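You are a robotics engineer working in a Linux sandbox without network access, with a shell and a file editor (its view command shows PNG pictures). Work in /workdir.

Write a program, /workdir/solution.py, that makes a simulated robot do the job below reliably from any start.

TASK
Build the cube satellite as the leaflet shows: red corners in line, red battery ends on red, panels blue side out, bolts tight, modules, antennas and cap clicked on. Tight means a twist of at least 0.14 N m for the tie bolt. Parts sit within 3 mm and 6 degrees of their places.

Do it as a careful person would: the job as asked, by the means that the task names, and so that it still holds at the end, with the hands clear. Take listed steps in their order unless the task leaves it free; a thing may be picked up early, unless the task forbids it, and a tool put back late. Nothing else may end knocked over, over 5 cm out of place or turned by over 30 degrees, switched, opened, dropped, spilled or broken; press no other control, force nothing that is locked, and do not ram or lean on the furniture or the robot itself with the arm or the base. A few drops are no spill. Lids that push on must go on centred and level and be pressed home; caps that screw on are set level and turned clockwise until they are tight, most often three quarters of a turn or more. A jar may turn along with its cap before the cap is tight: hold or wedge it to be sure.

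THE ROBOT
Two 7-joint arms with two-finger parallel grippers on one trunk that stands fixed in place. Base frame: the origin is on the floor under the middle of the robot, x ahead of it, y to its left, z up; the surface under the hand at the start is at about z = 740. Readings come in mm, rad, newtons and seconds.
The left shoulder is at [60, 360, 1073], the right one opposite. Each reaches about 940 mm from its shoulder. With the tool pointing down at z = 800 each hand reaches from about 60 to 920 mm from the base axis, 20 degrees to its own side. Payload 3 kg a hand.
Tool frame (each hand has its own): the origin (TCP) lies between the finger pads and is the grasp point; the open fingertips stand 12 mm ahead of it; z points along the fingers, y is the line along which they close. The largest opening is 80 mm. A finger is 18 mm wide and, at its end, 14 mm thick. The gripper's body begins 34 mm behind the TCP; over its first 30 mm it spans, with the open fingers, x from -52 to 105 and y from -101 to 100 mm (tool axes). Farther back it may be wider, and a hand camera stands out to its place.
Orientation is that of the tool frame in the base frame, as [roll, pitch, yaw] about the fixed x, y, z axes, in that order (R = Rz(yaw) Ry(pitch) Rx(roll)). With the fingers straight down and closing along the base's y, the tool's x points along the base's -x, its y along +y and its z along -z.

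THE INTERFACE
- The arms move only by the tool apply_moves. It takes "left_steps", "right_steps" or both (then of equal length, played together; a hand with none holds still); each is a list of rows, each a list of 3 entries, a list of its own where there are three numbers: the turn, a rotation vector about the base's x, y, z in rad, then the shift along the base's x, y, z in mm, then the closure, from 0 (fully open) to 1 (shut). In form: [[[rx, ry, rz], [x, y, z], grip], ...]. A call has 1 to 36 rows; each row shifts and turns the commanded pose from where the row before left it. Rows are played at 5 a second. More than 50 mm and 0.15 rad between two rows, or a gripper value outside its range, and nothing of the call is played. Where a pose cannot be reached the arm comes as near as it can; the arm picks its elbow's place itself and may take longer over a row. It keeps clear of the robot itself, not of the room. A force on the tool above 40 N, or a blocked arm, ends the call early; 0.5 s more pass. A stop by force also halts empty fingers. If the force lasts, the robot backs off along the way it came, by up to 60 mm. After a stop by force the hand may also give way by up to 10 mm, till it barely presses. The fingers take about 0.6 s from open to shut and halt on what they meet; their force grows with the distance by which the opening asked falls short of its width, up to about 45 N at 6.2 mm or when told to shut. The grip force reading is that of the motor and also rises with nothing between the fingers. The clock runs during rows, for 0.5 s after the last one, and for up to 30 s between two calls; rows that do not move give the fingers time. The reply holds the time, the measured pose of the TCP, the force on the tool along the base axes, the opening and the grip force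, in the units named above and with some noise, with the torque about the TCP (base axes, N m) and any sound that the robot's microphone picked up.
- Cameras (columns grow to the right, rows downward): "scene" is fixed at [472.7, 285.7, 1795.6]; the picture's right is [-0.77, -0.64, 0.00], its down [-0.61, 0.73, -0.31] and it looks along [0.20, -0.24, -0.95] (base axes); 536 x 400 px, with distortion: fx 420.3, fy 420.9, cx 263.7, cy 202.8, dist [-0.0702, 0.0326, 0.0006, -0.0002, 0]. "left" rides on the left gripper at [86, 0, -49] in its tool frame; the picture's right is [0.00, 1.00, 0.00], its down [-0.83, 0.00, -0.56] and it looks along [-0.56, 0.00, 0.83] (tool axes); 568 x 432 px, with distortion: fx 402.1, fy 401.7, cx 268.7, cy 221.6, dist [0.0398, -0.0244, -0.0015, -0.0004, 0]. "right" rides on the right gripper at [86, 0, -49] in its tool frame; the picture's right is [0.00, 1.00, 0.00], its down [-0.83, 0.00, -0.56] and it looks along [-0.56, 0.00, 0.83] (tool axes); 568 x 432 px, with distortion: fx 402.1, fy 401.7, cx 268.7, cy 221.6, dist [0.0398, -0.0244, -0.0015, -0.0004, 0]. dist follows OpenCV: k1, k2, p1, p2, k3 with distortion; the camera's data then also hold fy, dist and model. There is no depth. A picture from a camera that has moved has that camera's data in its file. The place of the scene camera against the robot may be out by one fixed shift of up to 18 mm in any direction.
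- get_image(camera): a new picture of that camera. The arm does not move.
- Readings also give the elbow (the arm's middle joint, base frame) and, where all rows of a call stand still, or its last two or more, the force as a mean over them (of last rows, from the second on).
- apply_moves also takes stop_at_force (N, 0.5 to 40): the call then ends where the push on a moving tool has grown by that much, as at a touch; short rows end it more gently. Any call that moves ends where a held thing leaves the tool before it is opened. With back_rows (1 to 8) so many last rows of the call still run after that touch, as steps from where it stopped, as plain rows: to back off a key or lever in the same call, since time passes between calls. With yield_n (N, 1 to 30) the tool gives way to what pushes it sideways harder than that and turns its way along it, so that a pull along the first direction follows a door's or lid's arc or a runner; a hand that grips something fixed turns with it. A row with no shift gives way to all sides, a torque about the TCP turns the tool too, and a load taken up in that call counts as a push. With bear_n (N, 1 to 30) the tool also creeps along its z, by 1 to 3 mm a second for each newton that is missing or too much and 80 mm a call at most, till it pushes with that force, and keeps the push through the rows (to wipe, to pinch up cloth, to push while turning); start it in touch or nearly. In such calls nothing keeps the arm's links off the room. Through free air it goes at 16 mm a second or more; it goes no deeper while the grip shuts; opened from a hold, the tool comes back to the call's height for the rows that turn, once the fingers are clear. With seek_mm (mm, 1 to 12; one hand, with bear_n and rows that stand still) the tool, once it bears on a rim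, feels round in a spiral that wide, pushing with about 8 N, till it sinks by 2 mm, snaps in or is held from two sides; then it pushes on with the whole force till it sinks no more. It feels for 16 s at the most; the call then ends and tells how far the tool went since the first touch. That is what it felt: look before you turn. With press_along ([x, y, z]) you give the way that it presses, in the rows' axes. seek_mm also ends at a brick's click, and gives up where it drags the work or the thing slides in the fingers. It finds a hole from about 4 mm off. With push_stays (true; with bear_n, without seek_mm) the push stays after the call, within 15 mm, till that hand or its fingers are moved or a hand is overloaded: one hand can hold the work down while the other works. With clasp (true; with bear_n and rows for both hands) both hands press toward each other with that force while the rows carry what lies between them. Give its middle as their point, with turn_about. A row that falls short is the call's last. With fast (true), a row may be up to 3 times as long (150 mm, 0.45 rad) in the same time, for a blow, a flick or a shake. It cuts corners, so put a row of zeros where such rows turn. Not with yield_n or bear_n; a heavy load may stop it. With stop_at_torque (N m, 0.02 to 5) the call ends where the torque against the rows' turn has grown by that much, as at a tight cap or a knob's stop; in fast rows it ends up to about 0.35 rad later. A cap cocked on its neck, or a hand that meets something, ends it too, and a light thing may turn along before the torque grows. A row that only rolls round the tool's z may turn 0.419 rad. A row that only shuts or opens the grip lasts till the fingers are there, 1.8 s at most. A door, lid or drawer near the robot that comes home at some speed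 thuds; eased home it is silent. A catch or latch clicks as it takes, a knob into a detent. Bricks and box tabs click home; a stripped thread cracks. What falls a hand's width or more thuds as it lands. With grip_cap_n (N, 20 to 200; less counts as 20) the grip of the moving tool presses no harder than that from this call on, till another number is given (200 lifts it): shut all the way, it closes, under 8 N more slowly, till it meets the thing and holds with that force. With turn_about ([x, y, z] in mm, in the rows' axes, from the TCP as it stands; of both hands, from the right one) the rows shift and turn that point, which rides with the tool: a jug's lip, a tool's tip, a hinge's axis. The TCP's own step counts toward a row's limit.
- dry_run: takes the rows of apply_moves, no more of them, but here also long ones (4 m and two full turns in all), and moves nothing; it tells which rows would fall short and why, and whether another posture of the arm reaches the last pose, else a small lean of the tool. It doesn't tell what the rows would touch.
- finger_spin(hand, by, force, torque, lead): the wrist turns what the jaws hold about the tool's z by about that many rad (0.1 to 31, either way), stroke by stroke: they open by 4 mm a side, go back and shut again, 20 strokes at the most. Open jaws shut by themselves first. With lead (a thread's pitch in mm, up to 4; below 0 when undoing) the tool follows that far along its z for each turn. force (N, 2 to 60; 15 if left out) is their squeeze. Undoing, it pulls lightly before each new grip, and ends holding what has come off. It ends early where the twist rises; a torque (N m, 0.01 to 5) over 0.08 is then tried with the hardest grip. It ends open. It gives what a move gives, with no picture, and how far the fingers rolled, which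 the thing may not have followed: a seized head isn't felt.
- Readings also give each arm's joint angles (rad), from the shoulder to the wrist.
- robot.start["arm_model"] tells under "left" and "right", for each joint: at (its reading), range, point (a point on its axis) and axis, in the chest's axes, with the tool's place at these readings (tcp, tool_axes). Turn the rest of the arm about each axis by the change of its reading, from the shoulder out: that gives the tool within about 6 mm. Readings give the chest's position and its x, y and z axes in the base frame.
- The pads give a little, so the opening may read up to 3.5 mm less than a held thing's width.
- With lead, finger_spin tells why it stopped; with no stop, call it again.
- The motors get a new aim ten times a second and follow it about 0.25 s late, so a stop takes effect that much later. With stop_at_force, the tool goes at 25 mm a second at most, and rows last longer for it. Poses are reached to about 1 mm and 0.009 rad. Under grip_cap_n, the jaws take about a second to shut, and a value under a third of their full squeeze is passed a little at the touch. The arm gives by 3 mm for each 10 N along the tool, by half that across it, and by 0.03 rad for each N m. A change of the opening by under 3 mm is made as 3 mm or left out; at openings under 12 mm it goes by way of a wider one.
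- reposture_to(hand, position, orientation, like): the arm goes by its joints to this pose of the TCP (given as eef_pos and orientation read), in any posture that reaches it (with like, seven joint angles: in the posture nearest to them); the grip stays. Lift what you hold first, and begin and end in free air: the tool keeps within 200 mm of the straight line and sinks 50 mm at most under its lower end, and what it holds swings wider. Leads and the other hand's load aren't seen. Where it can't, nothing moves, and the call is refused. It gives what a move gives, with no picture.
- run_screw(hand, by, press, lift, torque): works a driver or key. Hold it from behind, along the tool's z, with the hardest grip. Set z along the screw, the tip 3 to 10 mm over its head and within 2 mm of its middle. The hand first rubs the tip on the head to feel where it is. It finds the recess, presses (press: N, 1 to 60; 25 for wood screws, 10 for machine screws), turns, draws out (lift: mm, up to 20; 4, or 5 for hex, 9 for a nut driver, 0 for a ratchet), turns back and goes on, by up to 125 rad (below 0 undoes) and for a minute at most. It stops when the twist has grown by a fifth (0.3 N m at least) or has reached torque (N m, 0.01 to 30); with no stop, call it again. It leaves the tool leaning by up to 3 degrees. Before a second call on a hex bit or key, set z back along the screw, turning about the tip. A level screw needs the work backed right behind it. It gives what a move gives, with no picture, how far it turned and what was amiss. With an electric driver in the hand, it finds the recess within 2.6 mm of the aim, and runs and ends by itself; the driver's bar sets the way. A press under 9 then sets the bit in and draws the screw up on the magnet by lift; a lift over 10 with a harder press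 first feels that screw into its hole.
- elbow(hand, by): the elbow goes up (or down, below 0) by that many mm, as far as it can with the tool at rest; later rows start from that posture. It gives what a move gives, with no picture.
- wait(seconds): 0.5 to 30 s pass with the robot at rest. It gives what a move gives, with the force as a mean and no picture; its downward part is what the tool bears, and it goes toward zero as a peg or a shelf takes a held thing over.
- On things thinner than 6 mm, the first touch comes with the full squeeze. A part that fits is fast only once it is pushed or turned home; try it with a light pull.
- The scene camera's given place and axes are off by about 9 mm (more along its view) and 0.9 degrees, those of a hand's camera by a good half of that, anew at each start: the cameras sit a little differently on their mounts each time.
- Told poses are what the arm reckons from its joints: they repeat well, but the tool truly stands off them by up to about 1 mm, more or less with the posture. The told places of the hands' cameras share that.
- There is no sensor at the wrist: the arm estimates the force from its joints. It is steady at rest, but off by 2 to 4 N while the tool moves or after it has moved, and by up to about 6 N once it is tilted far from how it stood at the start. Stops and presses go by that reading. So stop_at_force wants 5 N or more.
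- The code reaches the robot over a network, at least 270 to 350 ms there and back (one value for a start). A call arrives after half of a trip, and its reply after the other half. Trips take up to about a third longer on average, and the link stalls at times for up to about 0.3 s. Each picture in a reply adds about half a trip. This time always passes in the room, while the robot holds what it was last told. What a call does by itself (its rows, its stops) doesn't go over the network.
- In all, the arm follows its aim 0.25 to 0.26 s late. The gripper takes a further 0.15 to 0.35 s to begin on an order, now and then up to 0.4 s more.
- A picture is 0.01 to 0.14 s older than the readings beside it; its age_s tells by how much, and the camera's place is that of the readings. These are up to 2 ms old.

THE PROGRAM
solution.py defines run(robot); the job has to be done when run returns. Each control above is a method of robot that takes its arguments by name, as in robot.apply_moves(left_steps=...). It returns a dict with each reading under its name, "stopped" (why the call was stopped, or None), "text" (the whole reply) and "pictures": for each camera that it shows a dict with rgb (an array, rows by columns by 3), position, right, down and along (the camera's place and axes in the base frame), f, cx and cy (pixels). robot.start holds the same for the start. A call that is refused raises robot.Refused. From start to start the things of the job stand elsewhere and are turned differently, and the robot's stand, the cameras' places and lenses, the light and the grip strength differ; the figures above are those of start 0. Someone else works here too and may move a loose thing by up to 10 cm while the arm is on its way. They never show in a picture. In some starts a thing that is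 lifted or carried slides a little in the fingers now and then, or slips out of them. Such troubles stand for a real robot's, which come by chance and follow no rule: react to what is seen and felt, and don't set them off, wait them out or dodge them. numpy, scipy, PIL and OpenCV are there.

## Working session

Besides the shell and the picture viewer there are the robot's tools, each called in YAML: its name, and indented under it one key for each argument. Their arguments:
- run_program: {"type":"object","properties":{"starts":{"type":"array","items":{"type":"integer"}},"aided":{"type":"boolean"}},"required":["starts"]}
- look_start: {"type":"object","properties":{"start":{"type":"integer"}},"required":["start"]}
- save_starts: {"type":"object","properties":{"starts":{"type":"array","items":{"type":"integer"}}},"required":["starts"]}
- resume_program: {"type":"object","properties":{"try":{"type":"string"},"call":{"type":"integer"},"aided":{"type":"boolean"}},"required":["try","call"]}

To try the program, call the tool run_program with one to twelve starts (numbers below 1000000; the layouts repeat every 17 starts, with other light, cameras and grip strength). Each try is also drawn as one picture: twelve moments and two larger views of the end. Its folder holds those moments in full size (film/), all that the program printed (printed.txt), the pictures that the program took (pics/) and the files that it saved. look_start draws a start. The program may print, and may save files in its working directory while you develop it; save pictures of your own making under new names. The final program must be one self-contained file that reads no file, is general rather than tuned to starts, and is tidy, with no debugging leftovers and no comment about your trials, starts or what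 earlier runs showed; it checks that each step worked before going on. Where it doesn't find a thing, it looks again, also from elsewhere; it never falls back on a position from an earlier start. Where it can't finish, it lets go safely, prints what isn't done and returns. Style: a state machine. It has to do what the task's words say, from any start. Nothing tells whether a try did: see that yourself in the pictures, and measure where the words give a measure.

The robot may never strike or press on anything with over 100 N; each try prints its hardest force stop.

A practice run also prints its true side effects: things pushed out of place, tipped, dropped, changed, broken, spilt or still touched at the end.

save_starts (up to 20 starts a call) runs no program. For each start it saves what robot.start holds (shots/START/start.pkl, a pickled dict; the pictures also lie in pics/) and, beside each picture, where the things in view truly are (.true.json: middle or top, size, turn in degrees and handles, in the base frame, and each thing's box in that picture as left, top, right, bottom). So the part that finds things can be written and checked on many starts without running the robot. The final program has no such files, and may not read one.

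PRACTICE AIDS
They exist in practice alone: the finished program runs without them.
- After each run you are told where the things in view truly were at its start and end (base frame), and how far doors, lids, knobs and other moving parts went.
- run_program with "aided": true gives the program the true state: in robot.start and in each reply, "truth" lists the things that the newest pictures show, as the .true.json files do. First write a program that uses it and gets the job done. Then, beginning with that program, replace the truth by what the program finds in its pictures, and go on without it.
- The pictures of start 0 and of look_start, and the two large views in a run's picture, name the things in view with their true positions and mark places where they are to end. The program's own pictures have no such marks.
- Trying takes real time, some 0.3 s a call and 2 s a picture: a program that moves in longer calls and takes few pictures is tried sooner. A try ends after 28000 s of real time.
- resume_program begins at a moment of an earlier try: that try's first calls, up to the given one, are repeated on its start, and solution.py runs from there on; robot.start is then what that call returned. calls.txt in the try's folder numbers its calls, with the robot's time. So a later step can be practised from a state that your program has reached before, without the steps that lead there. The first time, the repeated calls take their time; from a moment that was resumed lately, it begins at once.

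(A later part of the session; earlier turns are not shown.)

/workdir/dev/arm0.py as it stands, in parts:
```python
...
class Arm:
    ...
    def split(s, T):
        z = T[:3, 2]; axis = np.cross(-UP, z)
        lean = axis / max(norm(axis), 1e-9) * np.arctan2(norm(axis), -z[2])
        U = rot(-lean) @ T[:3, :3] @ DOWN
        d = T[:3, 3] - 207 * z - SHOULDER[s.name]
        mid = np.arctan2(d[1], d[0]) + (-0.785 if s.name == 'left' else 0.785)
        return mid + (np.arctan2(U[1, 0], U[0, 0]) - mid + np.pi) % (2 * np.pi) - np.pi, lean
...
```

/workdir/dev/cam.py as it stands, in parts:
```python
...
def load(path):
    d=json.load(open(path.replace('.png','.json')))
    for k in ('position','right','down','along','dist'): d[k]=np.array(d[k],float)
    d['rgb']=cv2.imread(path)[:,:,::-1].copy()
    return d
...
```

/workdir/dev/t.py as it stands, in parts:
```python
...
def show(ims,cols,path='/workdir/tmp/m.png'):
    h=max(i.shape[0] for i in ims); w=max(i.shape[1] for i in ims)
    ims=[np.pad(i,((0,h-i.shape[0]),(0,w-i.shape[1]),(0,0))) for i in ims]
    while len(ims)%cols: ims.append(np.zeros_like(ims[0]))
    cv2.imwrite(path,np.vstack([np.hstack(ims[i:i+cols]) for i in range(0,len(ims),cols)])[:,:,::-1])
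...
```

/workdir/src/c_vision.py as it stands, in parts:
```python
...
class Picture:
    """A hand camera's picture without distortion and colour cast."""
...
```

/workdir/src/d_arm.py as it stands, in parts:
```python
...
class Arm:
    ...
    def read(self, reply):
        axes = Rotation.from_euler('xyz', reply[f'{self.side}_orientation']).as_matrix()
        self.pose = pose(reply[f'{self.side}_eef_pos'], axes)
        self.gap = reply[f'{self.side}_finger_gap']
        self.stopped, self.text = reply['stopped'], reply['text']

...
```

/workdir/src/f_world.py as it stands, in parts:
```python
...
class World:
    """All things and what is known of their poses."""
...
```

```bash
cd /workdir; cut -c1-170 runs/023_start5/out.txt | grep -v "look" | awk '/^SURVEY/{s=1} /^CHOOSE/{s=0} !s' | grep -vE "^(CHOOSE|ACCEPT)" | head -175 | tail -n +3 | grep -v "e0.[3-5].*s$"
```

```text
CALIBRATE t0 cpu2 rt4 tries 0 
      #2 r n14 (400.0 -519.3 1003.1 y-0 l-0) gap 80.2 gf 0 F [2, -1, 0]
      #3 l n11 (768.5 77.2 917.8 y60 l10) gap 80.2 gf 0 F [2, 0, -1]
    [1] search jig (776.9 104.4 760.3 y0.2 t1.2) e0.95 c0.72 n392 0.4s
    [1] search jig (1026.1 131.8 760.4 y105.8 t1.7) e0.75 c0.36 n73 0.4s
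      #5 l n10 (664.4 54.6 939.2 y20 l-12) gap 80.2 gf 0 F [0, 0, -1]
    [3] search jig (779.4 100.3 762.5 y0.0 t0.8) e0.84 c0.73 n448 0.6s
      #7 l n9 (748.3 108.8 905.3 y-20 l4) gap 80.2 gf 0 F [1, 0, 0]
    [5] search jig (776.2 95.1 761.1 y-0.2 t1.2) e0.93 c0.71 n410 0.4s
    [5] search jig (1020.0 213.5 744.1 y13.2 t0.7) e0.65 c0.05 n145 0.4s
      #9 l n9 (719.0 203.2 939.7 y-60 l-12) gap 80.2 gf 0 F [1, 0, -1]
    [7] search jig (771.8 93.3 763.8 y0.1 t0.5) e0.97 c0.65 n447 0.6s
      #11 l n10 (783.8 119.1 917.8 y-100 l10) gap 80.2 gf 0 F [1, -1, -1]
    [9] search jig (766.7 94.7 761.4 y0.1 t1.0) e0.95 c0.76 n398 0.2s
      #13 l n21 (400.1 519.9 1002.9 y0 l-0) gap 80.2 gf 0 F [2, -1, -1]
      #14 r n23 (735.8 -15.5 937.5 y73 l-12) gap 80.2 gf 0 F [-1, -3, -1]
      #16 r n9 (726.4 72.1 897.8 y33 l-4) gap 80.2 gf 0 F [0, -2, -1]
    [12] search jig (770.1 95.3 756.3 y0.3 t0.3) e0.86 c0.49 n411 0.3s
      #18 r n9 (649.9 115.4 939.1 y-7 l-12) gap 80.2 gf 0 F [0, -1, 0]
    [14] search jig (769.5 95.9 755.1 y-0.2 t0.7) e0.88 c0.73 n407 0.9s
  !! MISHAP Mishap the jig shows in too few views
  mount left [ 4.13  4.04 -1.14] [11.84 -3.25 12.46] jig (771.1 100.5 761.4 y-0.7 t0.0)
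  mount right [0. 0. 0.] [0. 0. 0.] jig (771.1 100.5 761.4 y-0.7 t0.0)
RECOVER t43 cpu6 rt46 tries 1 
      #20 r n2 (650.0 115.1 959.0 y-7 l-12) gap 80.2 gf 0 F [-1, -1, -2]
CALIBRATE t46 cpu6 rt47 tries 1 
      #21 r n25 (399.1 -519.7 1002.7 y0 l0) gap 80.2 gf 0 F [-1, -1, -1]
      #22 l n22 (767.9 83.3 917.2 y67 l10) gap 80.2 gf 0 F [-1, -1, -1]
    [16] search jig (770.9 101.0 760.5 y-0.6 t0.9) e0.93 c0.72 n392 0.3s
      #24 l n10 (670.3 45.3 942.6 y27 l-12) gap 80.2 gf 0 F [0, -2, 0]
    [18] search jig (771.1 100.1 761.6 y-0.6 t0.3) e0.85 c0.50 n448 0.9s
      #26 l n9 (744.0 103.7 905.5 y-13 l4) gap 80.2 gf 0 F [2, -2, 0]
    [20] search jig (770.7 100.8 761.7 y-0.8 t0.3) e0.94 c0.73 n407 0.2s
      #28 l n9 (699.2 190.9 941.2 y-53 l-12) gap 80.2 gf 0 F [0, -1, -1]
    [22] search jig (771.2 100.1 760.7 y-0.7 t0.4) e0.96 c0.66 n447 0.5s
      #30 l n10 (768.8 116.1 916.9 y-93 l10) gap 80.2 gf 0 F [0, 0, -2]
    [24] search jig (771.0 100.8 761.9 y-0.7 t0.3) e0.94 c0.80 n398 0.1s
      #32 l n21 (399.8 521.0 1004.2 y0 l-0) gap 80.2 gf 0 F [1, 0, -2]
      #33 r n23 (749.9 -19.4 939.5 y80 l-12) gap 80.2 gf 0 F [0, -1, -2]
      #35 r n9 (730.2 66.3 899.7 y40 l-4) gap 80.2 gf 0 F [0, -1, -1]
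      #37 r n9 (649.7 101.2 939.2 y-0 l-12) gap 80.2 gf 0 F [0, -1, -1]
    [28] search jig (769.7 95.6 755.6 y-0.2 t0.9) e0.89 c0.72 n407 0.8s
  !! MISHAP Mishap the jig shows in too few views
  mount left [ 3.83  3.54 -1.64] [13.4  -0.93  8.17] jig (771.1 100.6 761.4 y-0.4 t0.0)
  mount right [0. 0. 0.] [0. 0. 0.] jig (771.1 100.6 761.4 y-0.4 t0.0)
RECOVER t90 cpu10 rt88 tries 2 
      #39 r n2 (648.6 101.3 958.7 y-0 l-12) gap 80.2 gf 0 F [0, -1, -2]
CALIBRATE t93 cpu10 rt89 tries 2 
      #40 r n25 (400.7 -520.5 1002.2 y-0 l-0) gap 80.2 gf 0 F [0, -1, 0]
      #41 l n22 (769.7 85.1 915.9 y74 l10) gap 80.2 gf 0 F [0, 0, -1]
    [30] search jig (770.9 100.5 761.2 y-0.3 t0.4) e0.94 c0.71 n389 0.2s
      #43 l n10 (677.2 33.9 940.5 y34 l-12) gap 80.2 gf 0 F [1, 0, -1]
      #45 l n9 (743.8 100.8 904.9 y-6 l4) gap 80.2 gf 0 F [1, 1, 0]
    [33] search jig (770.8 100.9 761.7 y-0.5 t0.4) e0.95 c0.72 n407 0.2s
      #47 l n9 (688.8 182.0 941.8 y-46 l-12) gap 80.2 gf 0 F [0, 1, 0]
    [35] search jig (771.0 100.6 760.9 y-0.4 t0.1) e0.92 c0.66 n454 0.6s
    [35] search jig (982.1 257.4 769.1 y98.6 t0.5) e0.61 c0.37 n178 0.6s
      #49 l n10 (765.9 115.5 915.7 y-86 l10) gap 80.2 gf 0 F [1, -2, 0]
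    [37] search jig (771.1 100.0 760.3 y-0.4 t0.6) e0.94 c0.80 n398 0.2s
      #51 l n21 (398.6 520.9 1002.9 y0 l-0) gap 80.2 gf 0 F [0, 0, 0]
      #52 r n23 (763.2 -22.5 937.2 y87 l-12) gap 80.2 gf 0 F [-1, -1, -1]
    [39] search jig (774.3 96.9 755.0 y0.1 t0.5) e0.85 c0.60 n390 0.8s
    [39] search jig (588.5 438.6 755.3 y-77.9 t0.6) e0.62 c0.71 n216 0.8s
      #54 r n9 (734.4 62.4 898.3 y47 l-4) gap 80.2 gf 0 F [0, -2, 0]
      #56 r n9 (649.6 85.4 938.5 y7 l-12) gap 80.2 gf 0 F [-1, -2, -1]
    [42] search jig (770.2 95.4 756.0 y-0.1 t0.6) e0.91 c0.72 n407 0.7s
      #58 r n9 (651.4 178.5 908.6 y-33 l-22) gap 80.2 gf 0 F [0, -1, 0]
    [44] search jig (769.4 96.6 755.8 y-0.2 t0.5) e0.88 c0.63 n447 0.6s
  mount left [ 3.72  2.64 -1.27] [13.52  2.42  8.9 ] jig (771.7 98.1 760.8 y0.0 t0.1)
  mount right [-3.22  0.72 -5.27] [2.55 5.94 5.16] jig (771.7 98.1 760.8 y0.0 t0.1)
  plan yellow deck (623.7 254.8 739.1 y-0.9 t0.3) left cost 0.3 w 11.8 pick (623.7 254.7 757.6 y-91 l0) put (771.7 98.1 779.3 y-90 l-0) to (771.7 98.1 760.8 y0.0 t0.1) FI
APPROACH t179 cpu25 rt170 tries 0 yellow deck
      #74 l n15 (623.6 253.6 802.6 y-91 l0) gap 27.7 gf 0 F [0, 1, -2]
    [102] track yellow deck (623.0 253.4 738.9 y-0.9 t0.2) e0.68 c0.94 n618 d[-0.6 -1.3 -0.3] 0.2s
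  truth [623.0, 253.0, 757.0] -91.0 0 mine [623.1 253.4 754.9]
PICK t186 cpu25 rt174 tries 0 yellow deck
      #76 l n2 (622.0 253.1 794.3 y-91 l0) gap 27.7 gf 0 F [2, 0, -1]
      #77 l n9 f7 (623.0 253.2 757.7 y-91 l0) gap 27.7 gf 0 F [1, 0, -2]
      #78 l n3 (623.1 253.3 757.7 y-91 l0) gap 11.8 gf 34 F [0, 1, 0]
      #79 l n2 (623.3 253.9 765.4 y-91 l0) gap 11.8 gf 34 F [2, -1, -3]
  held (623.2 254.0 746.6 y-0.9 t0.2) in hand [ 0.06 -0.02  2.84] feeler 0
CARRY t193 cpu25 rt180 tries 0 yellow deck
      #80 l n10 (771.9 97.5 793.3 y-90 l-0) gap 11.8 gf 34 F [0, -1, -3]
ALIGN t196 cpu25 rt183 tries 0 yellow deck
    [103] track yellow deck (772.0 98.2 774.5 y-0.5 t1.0) e0.63 c0.78 n343 d[-0.1 -0.3  0. ] 0.2s
    [104] track jig (771.2 98.5 761.6 y-0.2 t0.1) e0.68 c0.40 n184 d[-0.5  0.4  0.8] 0.0s
  held (771.8 97.2 774.5 y-0.5 t0.5) in hand [-0.32 -0.2   2.82] feeler 0
  truth [771.0, 98.0, 792.0] -90.0 0 mine [771.7  97.2 790.5]
LOWER t196 cpu25 rt185 tries 0 yellow deck
      #82 l n2 (772.2 99.3 789.0 y-90 l-0) gap 11.8 gf 34 F [0, -2, -2]
      #83 l n3 (770.9 99.2 788.2 y-90 l-0) gap 11.8 gf 34 F [0, -1, -3]
      #84 l n3 (771.4 98.3 787.9 y-90 l-0) gap 11.8 gf 34 F [0, -1, -3]
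      #85 l n3 (771.6 98.7 788.8 y-90 l-0) gap 11.8 gf 34 F [0, -1, -4]
      #86 l n8 f6 (771.0 99.4 782.8 y-90 l-0) gap 11.8 gf 34 F [0, -1, -4] stopped in row 7 (left hand): the force on the tool changed by as much as was asked; the comman
  lowered in h 2.4
RELEASE t205 cpu25 rt192 tries 0 yellow deck
      #87 l n3 (771.1 99.0 783.6 y-90 l-0) gap 27.7 gf 0 F [1, -1, -2]
      #88 l n4 (771.3 98.8 798.5 y-90 l-0) gap 27.7 gf 0 F [1, -1, -4]
      #89 l n3 (771.2 99.0 828.8 y-90 l-0) gap 27.7 gf 0 F [0, -2, -1]
CHECK t210 cpu25 rt195 tries 0 yellow deck
    [109] track yellow deck (771.1 99.5 761.3 y-0.1 t0.4) e0.69 c0.93 n652 d[ 0.1  0.2 -0.1] 0.1s
  rests (771.0 99.3 761.4 y-0.2 t0.1) vs seat [-0.2  0.7 -0.2] 0.1 fast False
  truth [770.0, 100.0, 779.0] -90.0 0 mine [771.   99.3 777.4]
  plan cell (608.8 -72.5 754.3 y-0.1 t89.8) left cost 2.2 w 18 pick (608.8 -72.5 758.8 y-90 l-0) put (802.0 99.2 787.6 y-90 l-0) to (800.5 99.2 773.6 y-0.2 t90.0) FINAL
APPROACH t210 cpu26 rt197 tries 0 cell
      #92 l n12 (609.2 -72.3 804.1 y-90 l-0) gap 30.8 gf 0 F [1, -1, -1]
    [110] track cell (609.8 -71.0 754.2 y-0.3 t91.1) e0.95 c0.96 n111 d[ 1.   1.5 -0.1] 0.1s
  truth [609.0, -70.0, 755.0] -90.0 0 mine [609.8 -70.6 754.2]
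PICK t215 cpu26 rt201 tries 0 cell
      #94 l n2 (609.6 -70.8 795.7 y-90 l1) gap 30.8 gf 0 F [1, 0, 0]
      #95 l n9 f7 (610.4 -71.3 759.7 y-90 l1) gap 30.8 gf 1 F [0, 0, 3]
      #96 l n3 (610.1 -70.8 759.7 y-91 l1) gap 25.1 gf 0 F [1, 1, 0] stops so far: 1, the hardest at 40 N stopped in row 1 (left hand): the force on the tool passed its l
  !! MISHAP Mishap the fingers missed the cell
RECOVER t220 cpu26 rt203 tries 1 cell
      #97 l n3 (610.6 -71.1 759.7 y-91 l1) gap 30.0 gf 0 F [1, 1, 0] stops so far: 1, the hardest at 40 N
      #98 l n9 (610.1 -71.3 832.6 y-91 l1) gap 30.0 gf 0 F [1, 0, -1] stops so far: 1, the hardest at 40 N
LOCATE t225 cpu26 rt205 tries 1 cell
      #99 l n10 (600.0 -66.3 909.6 y-38 l12) gap 79.4 gf 0 F [1, -1, -2] stops so far: 1, the hardest at 40 N
      #101 l n12 (601.4 -78.4 910.1 y27 l12) gap 79.4 gf 0 F [1, 0, -1] stops so far: 1, the hardest at 40 N
      #103 l n21 (609.7 -59.2 909.4 y-103 l12) gap 79.4 gf 0 F [2, -1, -2] stops so far: 1, the hardest at 40 N
    [111] search cell (653.4 -70.2 750.0 y-0.8 t90.0) e0.73 c0.86 n135 0.8s
    [111] search cell (611.4 -70.8 748.9 y-0.4 t90.0) e0.68 c0.92 n301 0.8s
    [112] track cell (651.9 -70.6 753.0 y-0.2 t90.8) e0.93 c0.87 n160 d[-1.5 -0.4  3. ] 0.2s
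    [113] track cell (610.0 -69.6 752.9 y0.0 t91.0) e0.97 c0.96 n324 d[-1.4  1.2  4. ] 0.2s
  rests (610.0 -69.6 752.9 y0.0 t91.0) vs seat [-190.5 -168.8  -20.7] 1.0 fast False
  truth [609.0, -70.0, 755.0] -90.0 0 mine [610.  -69.2 752.9]
  plan cell (610.0 -69.6 752.9 y0.0 t91.0) left cost 2.7 w 18 pick (610.0 -69.7 757.4 y-90 l1) put (802.0 99.2 787.6 y-90 l-0) to (800.5 99.2 773.6 y-0.2 t90.0) FINAL
APPROACH t237 cpu27 rt216 tries 1 cell
      #106 l n8 (610.3 -69.4 802.6 y-90 l1) gap 30.0 gf 0 F [0, 0, -1] stops so far: 1, the hardest at 40 N
    [114] track cell (609.9 -71.0 753.3 y-0.3 t90.7) e0.96 c0.97 n111 d[-0.1 -1.4  0.5] 0.1s
  truth [609.0, -70.0, 755.0] -90.0 0 mine [609.9 -70.7 753.4]
PICK t242 cpu28 rt220 tries 1 cell
      #108 l n2 (609.9 -71.6 795.1 y-90 l1) gap 30.0 gf 0 F [0, -1, 0] stops so far: 1, the hardest at 40 N
      #109 l n9 f7 (610.3 -71.5 759.8 y-90 l1) gap 30.0 gf 1 F [1, 1, 1] stops so far: 1, the hardest at 40 N
      #110 l n3 (610.3 -71.7 760.0 y-90 l1) gap 16.7 gf 34 F [1, 1, 2] stops so far: 1, the hardest at 40 N
      #111 l n2 (609.7 -71.3 765.6 y-90 l1) gap 16.7 gf 34 F [2, 0, -2] stops so far: 1, the hardest at 40 N
  held (609.3 -70.6 758.9 y-0.3 t90.7) in hand [ 0.97 -0.41  6.66] feeler 0
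CARRY t250 cpu28 rt224 tries 1 cell
      #112 l n14 (802.5 98.9 803.3 y-90 l0) gap 16.7 gf 34 F [1, 0, -2] stops so far: 1, the hardest at 40 N
ALIGN t254 cpu28 rt227 tries 1 cell
    [115] track cell (802.5 99.7 798.4 y-0.2 t89.4) e1.00 c0.89 n41 d[ 0.2 -0.1  1.6] 0.1s
    [116] track yellow deck (770.6 99.2 761.2 y-0.1 t0.1) e0.71 c0.91 n341 d[-0.4 -0.1 -0.4] 0.1s
  held (802.3 99.4 798.2 y-0.3 t89.3) in hand [ 0.85 -0.21  5.08] feeler 0
  truth [802.0, 101.0, 798.0] -90.0 1 mine [802.3  99.8 798.2]
LOWER t254 cpu28 rt229 tries 1 cell
      #114 l n2 (801.5 98.2 795.1 y-90 l1) gap 16.7 gf 34 F [1, -1, -1] stops so far: 1, the hardest at 40 N
      #115 l n3 (802.0 98.7 796.0 y-90 l1) gap 16.7 gf 34 F [1, 0, 0] stops so far: 1, the hardest at 40 N
      #116 l n7 f6 (801.9 98.5 788.0 y-90 l1) gap 16.7 gf 34 F [0, 0, 1] stops so far: 1, the hardest at 40 N
  lowered in h 9.7
RELEASE t259 cpu28 rt233 tries 1 cell
      #117 l n3 (802.5 99.1 787.8 y-90 l1) gap 21.7 gf 0 F [1, 1, 0] stops so far: 1, the hardest at 40 N
      #118 l n4 (801.8 99.0 802.6 y-90 l1) gap 21.7 gf 0 F [0, 0, -1] stops so far: 1, the hardest at 40 N
      #119 l n3 (802.6 99.1 832.8 y-90 l1) gap 21.7 gf 0 F [0, -1, -2] stops so far: 1, the hardest at 40 N
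```

```bash
cd /workdir; grep -E "mount|MISHAP|track|truth|held|lowered|plan|rests" runs/023_start6/out.txt | cut -c1-170 | tail -n +3; tail -32 runs/023_start6/out.txt | cut -c1-170; grep look runs/023_start3/out.txt | awk '{$1="";print}' | sort | uniq -c | sort -rn | head -12
```

```text
  mount right [0. 0. 0.] [0. 0. 0.] jig (770.3 100.1 761.6 y-0.5 t0.0)
  !! MISHAP Mishap the jig shows in too few views
  mount left [-2.24  4.93  1.14] [2.22 2.   5.38] jig (770.2 100.2 761.2 y-0.8 t0.0)
  mount right [0. 0. 0.] [0. 0. 0.] jig (770.2 100.2 761.2 y-0.8 t0.0)
  mount left [-2.05  4.53  0.81] [1.16 3.64 0.94] jig (769.7 100.4 761.7 y-0.2 t0.0)
  mount right [ 1.73 -0.24 -4.68] [ 8.67  2.44 -1.48] jig (769.7 100.4 761.7 y-0.2 t0.0)
  plan yellow deck (649.6 261.3 739.1 y-25.8 t0.1) left cost 0.4 w 11.8 pick (649.6 261.4 757.6 y-116 l-0) put (769.7 100.4 780.2 y-90 l0) to (769.7 100.4 761.7 y-0.2 t0.
    [102] track yellow deck (648.1 260.4 739.0 y-25.8 t0.1) e0.60 c0.92 n590 d[-1.5 -0.9 -0.2] 0.2s
  truth [648.0, 261.0, 757.0] -115.0 0 mine [648.1 260.4 755. ]
  held (647.8 260.0 746.8 y-25.6 t0.1) in hand [ 0.06 -0.1   2.54] feeler 0
    [103] track yellow deck (769.6 100.9 775.7 y-0.5 t0.6) e0.56 c0.81 n323 d[ 0.1 -0.4  0.3] 0.2s
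    [104] track jig (770.0 98.4 760.9 y-0.6 t0.1) e0.62 c0.39 n136 d[ 0.3 -1.9 -0.9] 0.0s
  held (769.5 99.6 775.9 y-0.5 t0.5) in hand [-0.45 -0.09  2.28] feeler 0
  truth [769.0, 101.0, 793.0] -90.0 0 mine [769.4  99.5 791.9]
  lowered in h 0.3
    [109] track yellow deck (770.1 98.7 760.8 y-0.5 t0.3) e0.64 c0.85 n602 d[ 0.   0.1 -0. ] 0.1s
  rests (770.1 98.7 760.8 y-0.5 t0.1) vs seat [ 0.1  0.2 -0.1] 0.2 fast False
  truth [770.0, 99.0, 779.0] -90.0 0 mine [770.   98.6 776.8]
  plan cell (608.2 -69.6 755.2 y-0.1 t90.0) left cost 2.1 w 18 pick (608.2 -69.6 759.7 y-90 l0) put (801.1 98.4 786.9 y-90 l-0) to (799.6 98.4 772.9 y-0.5 t90.0) FINAL
    [110] track cell (609.5 -70.5 754.9 y-1.2 t91.7) e0.72 c0.96 n111 d[ 1.3 -0.9 -0.3] 0.1s
  truth [609.0, -70.0, 755.0] -90.0 0 mine [609.5 -70.1 754.9]
  held (609.4 -70.7 762.4 y-1.2 t91.7) in hand [ 0.2  -0.21  5.09] feeler 0
    [111] track cell (801.3 97.6 795.8 y-0.7 t88.8) e0.92 c0.96 n39 d[ 0.2 -1.1 -0. ] 0.1s
    [112] track yellow deck (769.8 98.7 760.5 y-0.6 t0.1) e0.64 c0.91 n343 d[-0.3  0.1 -0.4] 0.1s
  held (801.2 97.3 796.0 y-0.7 t88.8) in hand [-0.91  0.05  5.14] feeler 0
  truth [801.0, 99.0, 796.0] -90.0 2 mine [801.2  97.7 796. ]
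  lowered in h 8.7
    [120] track cell (799.6 98.4 772.4 y-0.3 t90.5) e0.91 c0.98 n99 d[0.  0.1 0.1] 0.1s
  rests (799.6 98.3 772.2 y-0.4 t90.1) vs seat [ 0.3 -0.1 -0.3] 0.2 fast False
  truth [799.0, 100.0, 774.0] -90.0 22 mine [799.6  98.6 772.2]
  plan cell (650.2 -69.6 755.2 y-0.1 t90.0) left cost 4.3 w 64 pick (650.2 -69.6 759.7 y-0 l-0) put (608.2 -69.6 759.7 y-0 l-0) to (608.2 -69.6 755.2 y-0.1 t90.0) RELAY
    [121] track cell (650.9 -69.5 755.1 y-0.2 t90.4) e0.83 c0.95 n96 d[ 0.7  0.1 -0. ] 0.1s
  truth [651.0, -70.0, 755.0] -90.0 0 mine [650.9 -69.2 755.1]
  held (650.9 -69.4 762.7 y-0.2 t90.4) in hand [0.21 0.86 5.08] feeler 0
    [122] track cell (607.7 -69.2 770.1 y-0.1 t90.0) e0.81 c0.80 n43 d[-0.2 -0.1 -0. ] 0.1s
    [123] track cradle (628.8 -69.9 740.9 y-0.1 t0.1) e0.48 c0.50 n94 d[-0.3 -0.4  0.7] 0.0s
  held (607.6 -69.2 770.0 y-0.1 t89.9) in hand [0.43 0.72 5.1 ] feeler 0
  truth [608.0, -70.0, 770.0] -90.0 1 mine [607.6 -68.9 770. ]
  lowered in h -0.5
    [128] track cell (608.4 -69.3 754.6 y-0.3 t90.2) e0.83 c0.94 n96 d[ 0.4 -0.1 -0.5] 0.1s
  rests (608.0 -69.2 755.1 y-0.4 t90.1) vs seat [ 0.1  0.7 -0.8] 0.2 fast False
  truth [608.0, -70.0, 755.0] -90.0 0 mine [608.  -68.8 755.1]
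  plan cell (608.0 -69.2 755.1 y-0.4 t90.1) left cost 1.8 w 18 pick (608.0 -69.2 759.6 y-90 l0) put (738.8 99.0 786.5 y-91 l0) to (740.3 99.0 772.5 y-0.6 t90.0) FINAL
    [129] track cell (608.1 -70.1 754.6 y-0.5 t91.7) e0.69 c0.95 n111 d[ 0.1 -0.9 -0.5] 0.1s
  truth [608.0, -70.0, 755.0] -90.0 0 mine [608.1 -69.7 754.6]
  held (607.8 -70.3 762.7 y-0.6 t91.8) in hand [ 0.85 -0.36  4.21] feeler 0
    [130] track cell (739.4 100.9 798.1 y-0.2 t88.4) e0.74 c0.85 n43 d[0.3 1.3 2.8] 0.1s
    [131] track yellow deck (769.8 98.6 760.9 y-0.4 t0.1) e0.65 c0.82 n310 d[-0.  -0.1  0.4] 0.1s
  held (739.3 100.7 797.9 y-0.2 t88.4) in hand [ 2.15 -0.06  1.38] feeler 0
  truth [739.0, 100.0, 796.0] -90.0 2 mine [739.3 101.  797.9]
  lowered BLOCKED h 23.3
    [132] track cell (739.0 99.8 797.1 y-0.6 t89.1) e0.70 c0.85 n43 d[0.  0.8 1.4] 0.1s
    [133] track yellow deck (770.0 98.5 760.9 y0.0 t0.2) e0.61 c0.83 n304 d[ 0.2 -0.1  0. ] 0.1s
  held (739.1 99.6 797.5 y-0.6 t89.1) in hand [ 2.97 -0.04  0.05] feeler 1
  truth [739.0, 98.0, 794.0] -91.0 1 mine [739.1 100.  797.5]
  lowered in h 10.9
  !! MISHAP Mishap the hand did not arrive
    [135] track cell (733.5 120.0 749.7 y-177.3 t91.9) e0.91 c1.00 n23 d[-0.5 -0.3  1.3] 0.2s
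    [136] track cell (733.7 120.0 749.5 y-176.9 t92.0) e0.91 c1.00 n22 d[-1.7 -0.3  0.6] 0.2s
    [137] track cell (737.9 121.8 747.8 y-169.2 t88.6) e0.65 c0.79 n23 d[-0.5  0.  -0.3] 0.2s
    [138] track cell (815.1 93.3 748.9 y-0.5 t90.1) e1.00 c0.00 n31 d[-0.  -0.1  0. ] 0.2s
    [140] track cell (738.5 99.7 780.0 y0.1 t77.3) e0.92 c0.93 n325 d[0. 0. 0.] 0.2s
  rests (738.4 99.7 779.9 y-7.0 t77.1) vs seat [-1.9  1.2  7.1] 14.7 fast False
  truth [738.0, 100.0, 781.0] -96.0 23 mine [738.5 100.  779.9]
  plan cell (738.4 99.7 779.9 y-7.0 t77.1) left cost 1.9 w 18 pick (735.6 100.6 785.0 y-91 l-30) put (738.9 97.9 788.2 y-90 l10) to (740.4 98.5 772.8 y0.0 t90.1) FINAL
    [141] track cell (738.9 98.7 780.3 y-6.4 t79.2) e0.91 c0.96 n77 d[ 0.5 -1.   0.4] 0.1s
  truth [738.0, 100.0, 781.0] -96.0 23 mine [739.   99.  780.2]
  held (739.0 99.0 788.6 y-6.3 t79.2) in hand [0.17 0.19 5.9 ] feeler 0
    [142] track cell (738.9 97.9 795.3 y0.4 t90.1) e0.97 c0.98 n40 d[-0.2 -0.6 -0.7] 0.1s
    [143] track yellow deck (770.4 98.9 760.9 y-0.3 t0.2) e0.64 c0.89 n331 d[ 0.4  0.4 -0. ] 0.1s
  held (739.0 97.9 795.4 y0.3 t90.1) in hand [-0.51 -0.01  6.48] feeler 0
  truth [739.0, 99.0, 797.0] -89.0 2 mine [739.   98.2 795.4]
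  lowered in h 9.2
    [151] track cell (741.8 98.3 772.2 y-0.2 t90.9) e0.90 c0.99 n106 d[ 0.  -0.5 -0.5] 0.1s
  rests (741.7 98.8 772.6 y-0.6 t90.1) vs seat [ 0.9 -0.2 -0.1] 0.3 fast False
  truth [742.0, 99.0, 774.0] -90.0 22 mine [741.7  99.2 772.6]
  plan green deck (646.0 460.2 739.4 y-12.9 t0.1) left cost 0.3 w 36 pick (658.7 457.3 763.4 y-13 l0) put (783.2 98.8 812.9 y-0 l-0) to (770.3 98.9 788.9 y-0.3 t0.2) FINA
    [152] track green deck (646.2 460.1 739.1 y-13.0 t0.1) e0.78 c0.77 n575 d[ 0.2 -0.1 -0.3] 0.2s
  truth [645.0, 460.0, 757.0] -102.0 0 mine [646.2 460.1 755.1]
  held (646.2 460.4 746.6 y-13.0 t0.1) in hand [13.35 -0.17  8.67] feeler 0
    [153] track green deck (770.7 98.4 802.6 y-0.3 t0.5) e0.72 c0.85 n270 d[0.1 0.3 0. ] 0.2s
    [154] track yellow deck (771.2 100.4 760.6 y0.3 t0.2) e0.65 c0.71 n211 d[ 0.9  1.4 -0.3] 0.1s
  held (770.7 98.3 802.4 y-0.3 t0.5) in hand [13.25  0.06  8.64] feeler 0
  truth [770.0, 98.0, 820.0] -90.0 0 mine [770.8  98.2 818.4]
  lowered in h 0.7
    [158] track green deck (770.9 100.6 789.3 y0.0 t0.3) e0.79 c0.83 n590 d[-0.1  0.   0. ] 0.1s
  rests (771.0 100.6 789.3 y0.1 t0.1) vs seat [-0.1  0.2  0.7] 0.3 fast False
  truth [770.0, 100.0, 807.0] -89.0 0 mine [771.  100.6 805.3]
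  plan orange module (617.7 -160.1 739.8 y-20.0 t0.1) left cost 0.0 w 30 pick (617.6 -160.1 759.3 y-20 l-0) put (745.0 100.6 813.6 y0 l-0) to (745.0 100.6 792.1 y0.1 t0.0
    [159] track orange module (620.0 -161.0 739.9 y-20.4 t0.1) e1.00 c1.00 n115 d[ 2.3 -0.9  0.1] 0.1s
  truth [618.0, -161.0, 750.0] -110.0 0 mine [ 620.  -160.9  750.1]
  held (619.6 -161.1 748.0 y-20.4 t0.1) in hand [ 0.28 -0.25  9.31] feeler 0
    [160] track orange module (744.7 100.9 806.9 y-0.1 t0.7) e0.92 c0.92 n49 d[-0.1  0.2  0.4] 0.1s
    [161] track green deck (771.1 100.3 789.2 y-0.2 t0.1) e0.75 c0.77 n243 d[ 0.  -0.3  0.6] 0.1s
  held (744.9 100.6 807.2 y-0.0 t0.5) in hand [ 0.34 -0.03  8.9 ] feeler 0
  truth [743.0, 101.0, 817.0] -90.0 0 mine [744.9 100.6 817.3]
  lowered in h 2.4
    [166] track orange module (744.7 100.8 795.0 y-0.1 t0.6) e0.97 c0.50 n97 d[ 0.3  0.1 -0. ] 0.1s
  rests (744.5 100.8 795.0 y-0.2 t0.1) vs seat [-0.6  0.4  2.3] 0.0 fast False
  truth [744.0, 100.0, 805.0] -90.0 0 mine [744.5 100.8 805.2]
    [171] track orange module (745.3 100.1 793.5 y-0.1 t0.8) e0.97 c0.50 n95 d[0.  0.1 0.4] 0.1s
  rests (745.3 100.1 793.1 y-0.2 t0.1) vs seat [ 0.2 -0.3  0.4] 0.0 fast True
  truth [744.0, 100.0, 804.0] -90.0 0 mine [745.3 100.  803.3]
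  plan blue deck (804.5 274.0 739.5 y-15.4 t0.1) left cost 0.3 w 36 pick (817.0 270.5 763.6 y-15 l-0) put (784.1 100.1 841.2 y-0 l0) to (771.1 100.2 817.2 y-0.2 t0.1) FIN
    [172] track blue deck (804.7 275.3 739.1 y-15.3 t0.1) e0.75 c0.76 n577 d[ 0.1  1.3 -0.4] 0.2s
  truth [804.0, 275.0, 757.0] -105.0 0 mine [804.6 275.3 755.1]
  !! MISHAP Mishap the fingers met something above the blue deck
  plan blue deck (804.7 275.3 739.1 y-15.3 t0.1) left cost 0.3 w 20 pick (816.2 272.1 760.6 y-105 l0) put (783.1 100.2 838.7 y-90 l0) to (771.1 100.2 817.2 y-0.2 t0.1) FI
    [173] track blue deck (803.8 274.3 738.9 y-15.2 t0.1) e0.74 c0.86 n516 d[-0.8 -1.  -0.2] 0.1s
  truth [804.0, 275.0, 756.0] -105.0 0 mine [803.8 274.3 754.9]
  held (802.9 274.4 745.3 y-15.2 t0.1) in hand [  0.23 -11.92   6.51] feeler 0
    [174] track blue deck (771.8 99.6 831.2 y-0.1 t0.9) e0.62 c0.91 n245 d[-0.2 -0.4  0.2] 0.1s
    [175] track green deck (770.7 99.5 789.1 y-0.1 t0.1) e0.58 c0.86 n198 d[-0.4 -0.8 -0.1] 0.1s
  held (771.6 99.5 831.3 y0.0 t0.2) in hand [ -0.15 -12.06   6.28] feeler 0
  truth [772.0, 100.0, 849.0] -90.0 0 mine [771.6  99.5 847.3]
  lowered in h 0.2
    [179] track blue deck (770.7 99.9 816.8 y-0.1 t0.2) e0.75 c0.83 n521 d[0. 0. 0.] 0.2s
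  rests (770.7 99.9 816.8 y-0.1 t0.1) vs seat [ 0.   0.5 -0.3] 0.1 fast False
  truth [771.0, 100.0, 835.0] -90.0 0 mine [770.7  99.9 832.8]
  plan purple module (667.7 -261.5 739.1 y-167.8 t0.1) right cost 1.6 w 30 pick (664.5 -262.2 758.0 y12 l-20) put (741.5 99.9 841.5 y-0 l-20) to (744.7 99.9 820.6 y-0.1 t
    [180] track purple module (672.0 -259.6 739.2 y-168.0 t0.1) e0.75 c0.83 n115 d[4.3 1.9 0.1] 0.1s
  truth [668.0, -262.0, 750.0] -78.0 0 mine [ 672.  -259.6  749.3]
  held (672.0 -259.9 746.8 y-168.0 t0.1) in hand [0.85 0.18 8.83] feeler 0
    [181] track purple module (739.3 99.9 836.2 y-180.0 t9.1) e0.98 c1.00 n65 d[-5.  -0.5  1.2] 0.1s
    [182] track blue deck (770.8 100.6 818.4 y0.3 t0.1) e0.78 c0.79 n268 d[0.  0.7 1.3] 0.1s
  held (739.6 99.8 836.4 y180.0 t9.1) in hand [ 3.68 -0.36  6.67] feeler 0
  truth [741.0, 100.0, 846.0] -90.0 0 mine [741.2  99.7 846.4]
  rests (770.7 99.9 816.8 y-0.1 t0.1) vs seat [ 0.   0.5 -0.3] 0.1 fast False
  truth [771.0, 100.0, 835.0] -90.0 0 mine [770.7  99.9 832.8]
CHOOSE t450 cpu38 rt465 tries 1.5 blue deck
ACCEPT t450 cpu38 rt465 tries 1.5 blue deck
CHOOSE t450 cpu38 rt465 tries 0 blue deck
  plan purple module (667.7 -261.5 739.1 y-167.8 t0.1) right cost 1.6 w 30 pick (664.5 -262.2 758.0 y12 l-20) put (741.5 99.9 841.5 y-0 l-20) to (744.7 99.9 820.6 y-0.1 t
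APPROACH t450 cpu38 rt465 tries 0 purple module
      #233 dry right hand would fall short: row 4 (row 4: the arm would meet the other arm; short by 98.0 mm and 0.052 rad; no clear posture reaches the last pose from he
      #234 l n22 (400.5 519.4 1004.2 y0 l-0) gap 31.6 gf 0 F [0, 1, 0]
      #235 r n16 (664.9 -262.1 802.3 y12 l-20) gap 43.9 gf 0 F [0, -1, 0]
      #236 look r off [-0.1 -0.1 -0.1]
    [180] track purple module (672.0 -259.6 739.2 y-168.0 t0.1) e0.75 c0.83 n115 d[4.3 1.9 0.1] 0.1s
  truth [668.0, -262.0, 750.0] -78.0 0 mine [ 672.  -259.6  749.3]
PICK t461 cpu38 rt474 tries 0 purple module
      #237 r n2 (669.5 -261.6 794.1 y12 l-20) gap 43.9 gf 0 F [-1, 0, 1]
      #238 r n9 f7 (669.7 -260.1 757.9 y12 l-20) gap 43.9 gf 0 F [0, 0, 1]
      #239 r n3 (669.8 -260.2 757.9 y12 l-20) gap 29.2 gf 35 F [0, 0, 1]
      #240 r n2 (669.8 -260.5 765.5 y12 l-20) gap 29.2 gf 35 F [0, 0, -1]
  held (672.0 -259.9 746.8 y-168.0 t0.1) in hand [0.85 0.18 8.83] feeler 0
CARRY t469 cpu38 rt478 tries 0 purple module
      #241 r n19 (742.4 100.1 853.9 y-0 l-20) gap 29.2 gf 35 F [1, 1, 1]
ALIGN t474 cpu38 rt483 tries 0 purple module
      #242 look r off [-0.3  0.1 -0.2]
    [181] track purple module (739.3 99.9 836.2 y-180.0 t9.1) e0.98 c1.00 n65 d[-5.  -0.5  1.2] 0.1s
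    [182] track blue deck (770.8 100.6 818.4 y0.3 t0.1) e0.78 c0.79 n268 d[0.  0.7 1.3] 0.1s
  held (739.6 99.8 836.4 y180.0 t9.1) in hand [ 3.68 -0.36  6.67] feeler 0
  truth [741.0, 100.0, 846.0] -90.0 0 mine [741.2  99.7 846.4]
SET_ASIDE t474 cpu38 rt485 tries 0 purple module
GIVE_UP t474 cpu38 rt485 tries 1 purple module
      #243 r n8 (740.5 162.2 875.4 y-0 l-20) gap 29.2 gf 35 F [1, -1, 0] right hand out of reach, approached as far as the arm can: row 4 (row 4: the arm is stretched; sh
FINISH t476 cpu38 rt488 tries 1 purple module
      #244 r n28 (399.5 -519.1 1003.2 y0 l-0) gap 29.2 gf 35 F [-1, 0, -1]
      2  look l off [-0. -0.1 -0.2]
      1  look r off [0.3 0.3 0.7]
      1  look r off [0.1 0.5 0.3]
      1  look r off [-0.6 0. 0.3]
      1  look r off [-0.2 0.7 0.6]
      1  look r off [-0.1 0.4 -0.2]
      1  look r off [-0.1 0.2 -0.2]
      1  look r off [-0.1 0.1 0.4]
      1  look r off [-0.1 0.1 0.2]
      1  look r off [-0.1 0.1 0. ]
      1  look r off [-0. -0.1 0.3]
      1  look r off [ 0.2 -0.1 0. ]
```

```bash
cd /workdir; cat > dev/r.py <<'EOF'
exec(open('/workdir/dev/t.py').read())
def raw_of(run,call,side):
    f=f'/workdir/runs/{run}/pics/{call:03d}_{side}'
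    raw=json.load(open(f+'.json')); raw['rgb']=cv2.imread(f+'.png')[:,:,::-1]; return raw
def pic_of(run,info):
    raw=raw_of(run,info['call'],info['side'])
    return Picture(raw,info['hand'],inv(info['hand'])@info['camera'],info['gain'],info['gap'])
def fits_of(run): return pickle.load(open(f'/workdir/runs/{run}/fits.pkl','rb'))
W=World()
def shape_of(name):
    for t in W.things:
        if t.name==name: return t.shape
        if t.name+'+'==name: return t.full
EOF
ls runs/023_start3/pics | head -20; cat runs/023_start3/pics/004_left.json; python3 - <<'EOF'
exec(open('/workdir/dev/r.py').read())
ims=[]
for run,c,s in [('023_start3',4,'left'),('023_start3',120,'left'),('023_start6',236,'right'),('023_start3',131,'right')]:
    r=raw_of(run,c,s); ims.append(cv2.resize(r['rgb'][232:,:],None,fx=1.5,fy=1.5,interpolation=cv2.INTER_CUBIC))
show(ims,2)
EOF
```

```text
000_left.json
000_left.png
000_right.json
000_right.png
000_scene.json
000_scene.png
001_left.json
001_left.png
005_left.json
005_left.png
008_left.json
008_left.png
010_left.json
010_left.png
013_left.json
013_left.png
015_left.json
015_left.png
020_right.json
020_right.pngcat: runs/023_start3/pics/004_left.json: No such file or directory
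Traceback (most recent call last):
  File "<stdin>", line 4, in <module>
  File "<string>", line 4, in raw_of
FileNotFoundError: [Errno 2] No such file or directory: '/workdir/runs/023_start3/pics/004_left.json'
```

View /workdir/tmp/m.png

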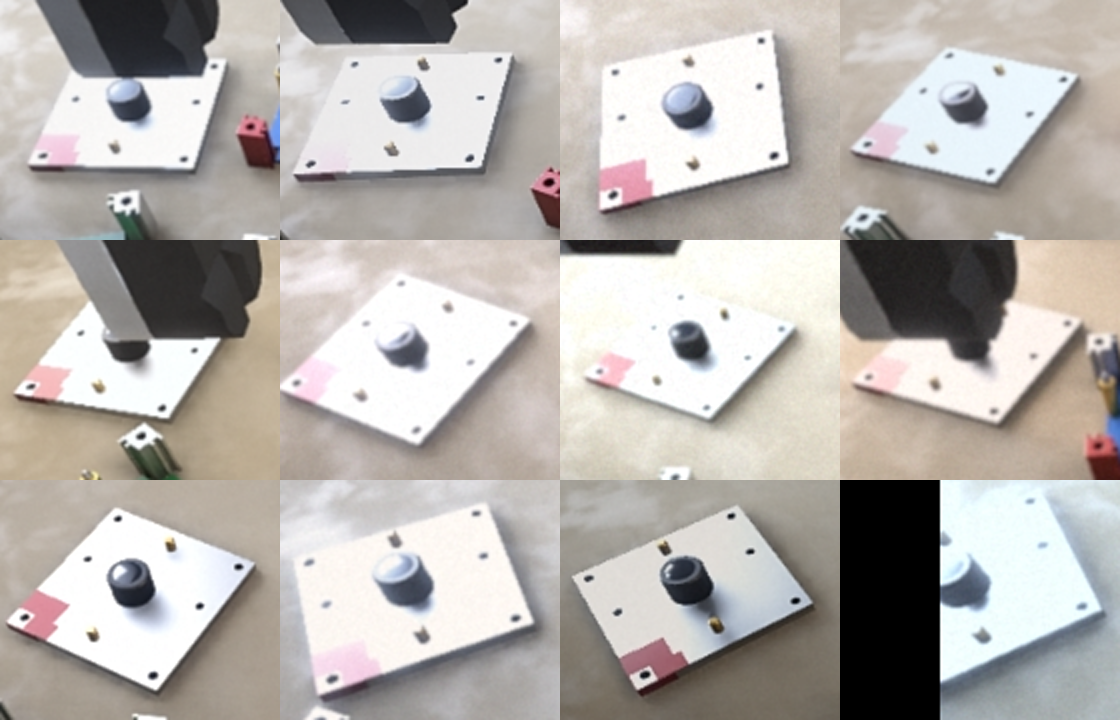

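```bash
cd /workdir; head -16 runs/023_start3/calls.txt | cut -c1-120; ls runs/023_start3/pics | grep png | tr '\n' ' '; grep look runs/023_start3/out.txt | awk '{printf "%s%s ",$1,$3}'; cat runs/023_start3/pics/005_left.json
```

```text
1 0.6 s get_image
2 5.4 s apply_moves
3 9.0 s apply_moves
4 9.3 s get_image
5 12.5 s apply_moves
6 12.8 s get_image
7 16.4 s apply_moves
8 16.7 s get_image
9 19.8 s apply_moves
10 20.1 s get_image
11 23.6 s apply_moves
12 23.9 s get_image
13 29.4 s apply_moves
14 34.9 s apply_moves
15 35.1 s get_image
16 38.6 s apply_moves
000_left.png 000_right.png 000_scene.png 001_left.png 005_left.png 008_left.png 010_left.png 013_left.png 015_left.png 020_right.png 022_right.png 025_right.png 027_right.png 030_right.png 032_right.png 035_right.png 039_left.png 042_left.png 046_left.png 053_left.png 062_left.png 066_left.png 073_left.png 084_left.png 088_left.png 095_left.png 103_left.png 107_left.png 114_left.png 123_left.png 126_left.png 133_left.png 143_left.png 147_left.png 152_right.png 154_right.png 156_right.png 160_right.png 166_right.png #1l #4l #6l #8l #10l #12l #15r #17r #19r #21r #23r #25r #27r #30l #32l #35l #41l #48l #51l #57l #66l #69l #75l #82l #85l #91l #99l #102l #108l #117l #120l #124r #126r #128r #131r #137r {"position": [724.5, 19.2, 980.7], "right": [-0.8665, 0.4991, -0.0019], "down": [0.4545, 0.7907, 0.4101], "along": [0.2062, 0.3544, -0.912], "f": 402.1, "cx": 268.7, "cy": 221.6, "fy": 401.7, "dist": [0.0398, -0.0244, -0.0015, -0.0004, 0], "model": "radial", "age_s": 0.035}
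```

```bash
cd /workdir; cat > dev/r.py <<'EOF'
exec(open('/workdir/dev/t.py').read())
@functools.lru_cache(None)
def files_of(run):
    calls=[int(l.split()[0][1:]) for l in open(f'/workdir/runs/{run}/out.txt') if ' look ' in l and l.strip().startswith('#')]
    return dict(zip(calls,[f[:-4] for f in sorted(glob.glob(f'/workdir/runs/{run}/pics/*.png'),key=lambda f:int(os.path.basename(f).split('_')[0])) if '/000_' not in f]))
def raw_of(run,call,side=None):
    f=files_of(run)[call]
    raw=json.load(open(f+'.json')); raw['rgb']=cv2.imread(f+'.png')[:,:,::-1]; return raw
def pic_of(run,info):
    return Picture(raw_of(run,info['call']),info['hand'],inv(info['hand'])@info['camera'],info['gain'],info['gap'])
def fits_of(run): return pickle.load(open(f'/workdir/runs/{run}/fits.pkl','rb'))
W=World()
def shape_of(name):
    for t in W.things:
        if t.name==name: return t.shape
        if t.name+'+'==name: return t.full
EOF
python3 - <<'EOF'
exec(open('/workdir/dev/r.py').read())
ims=[]
for run,c,s in [('023_start3',4,'left'),('023_start3',120,'left'),('023_start6',236,'right'),('023_start3',137,'right')]:
    r=raw_of(run,c,s); ims.append(cv2.resize(r['rgb'][212:,:],None,fx=1.5,fy=1.5,interpolation=cv2.INTER_CUBIC))
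show(ims,2)
EOF
```

```text
(no output)
```

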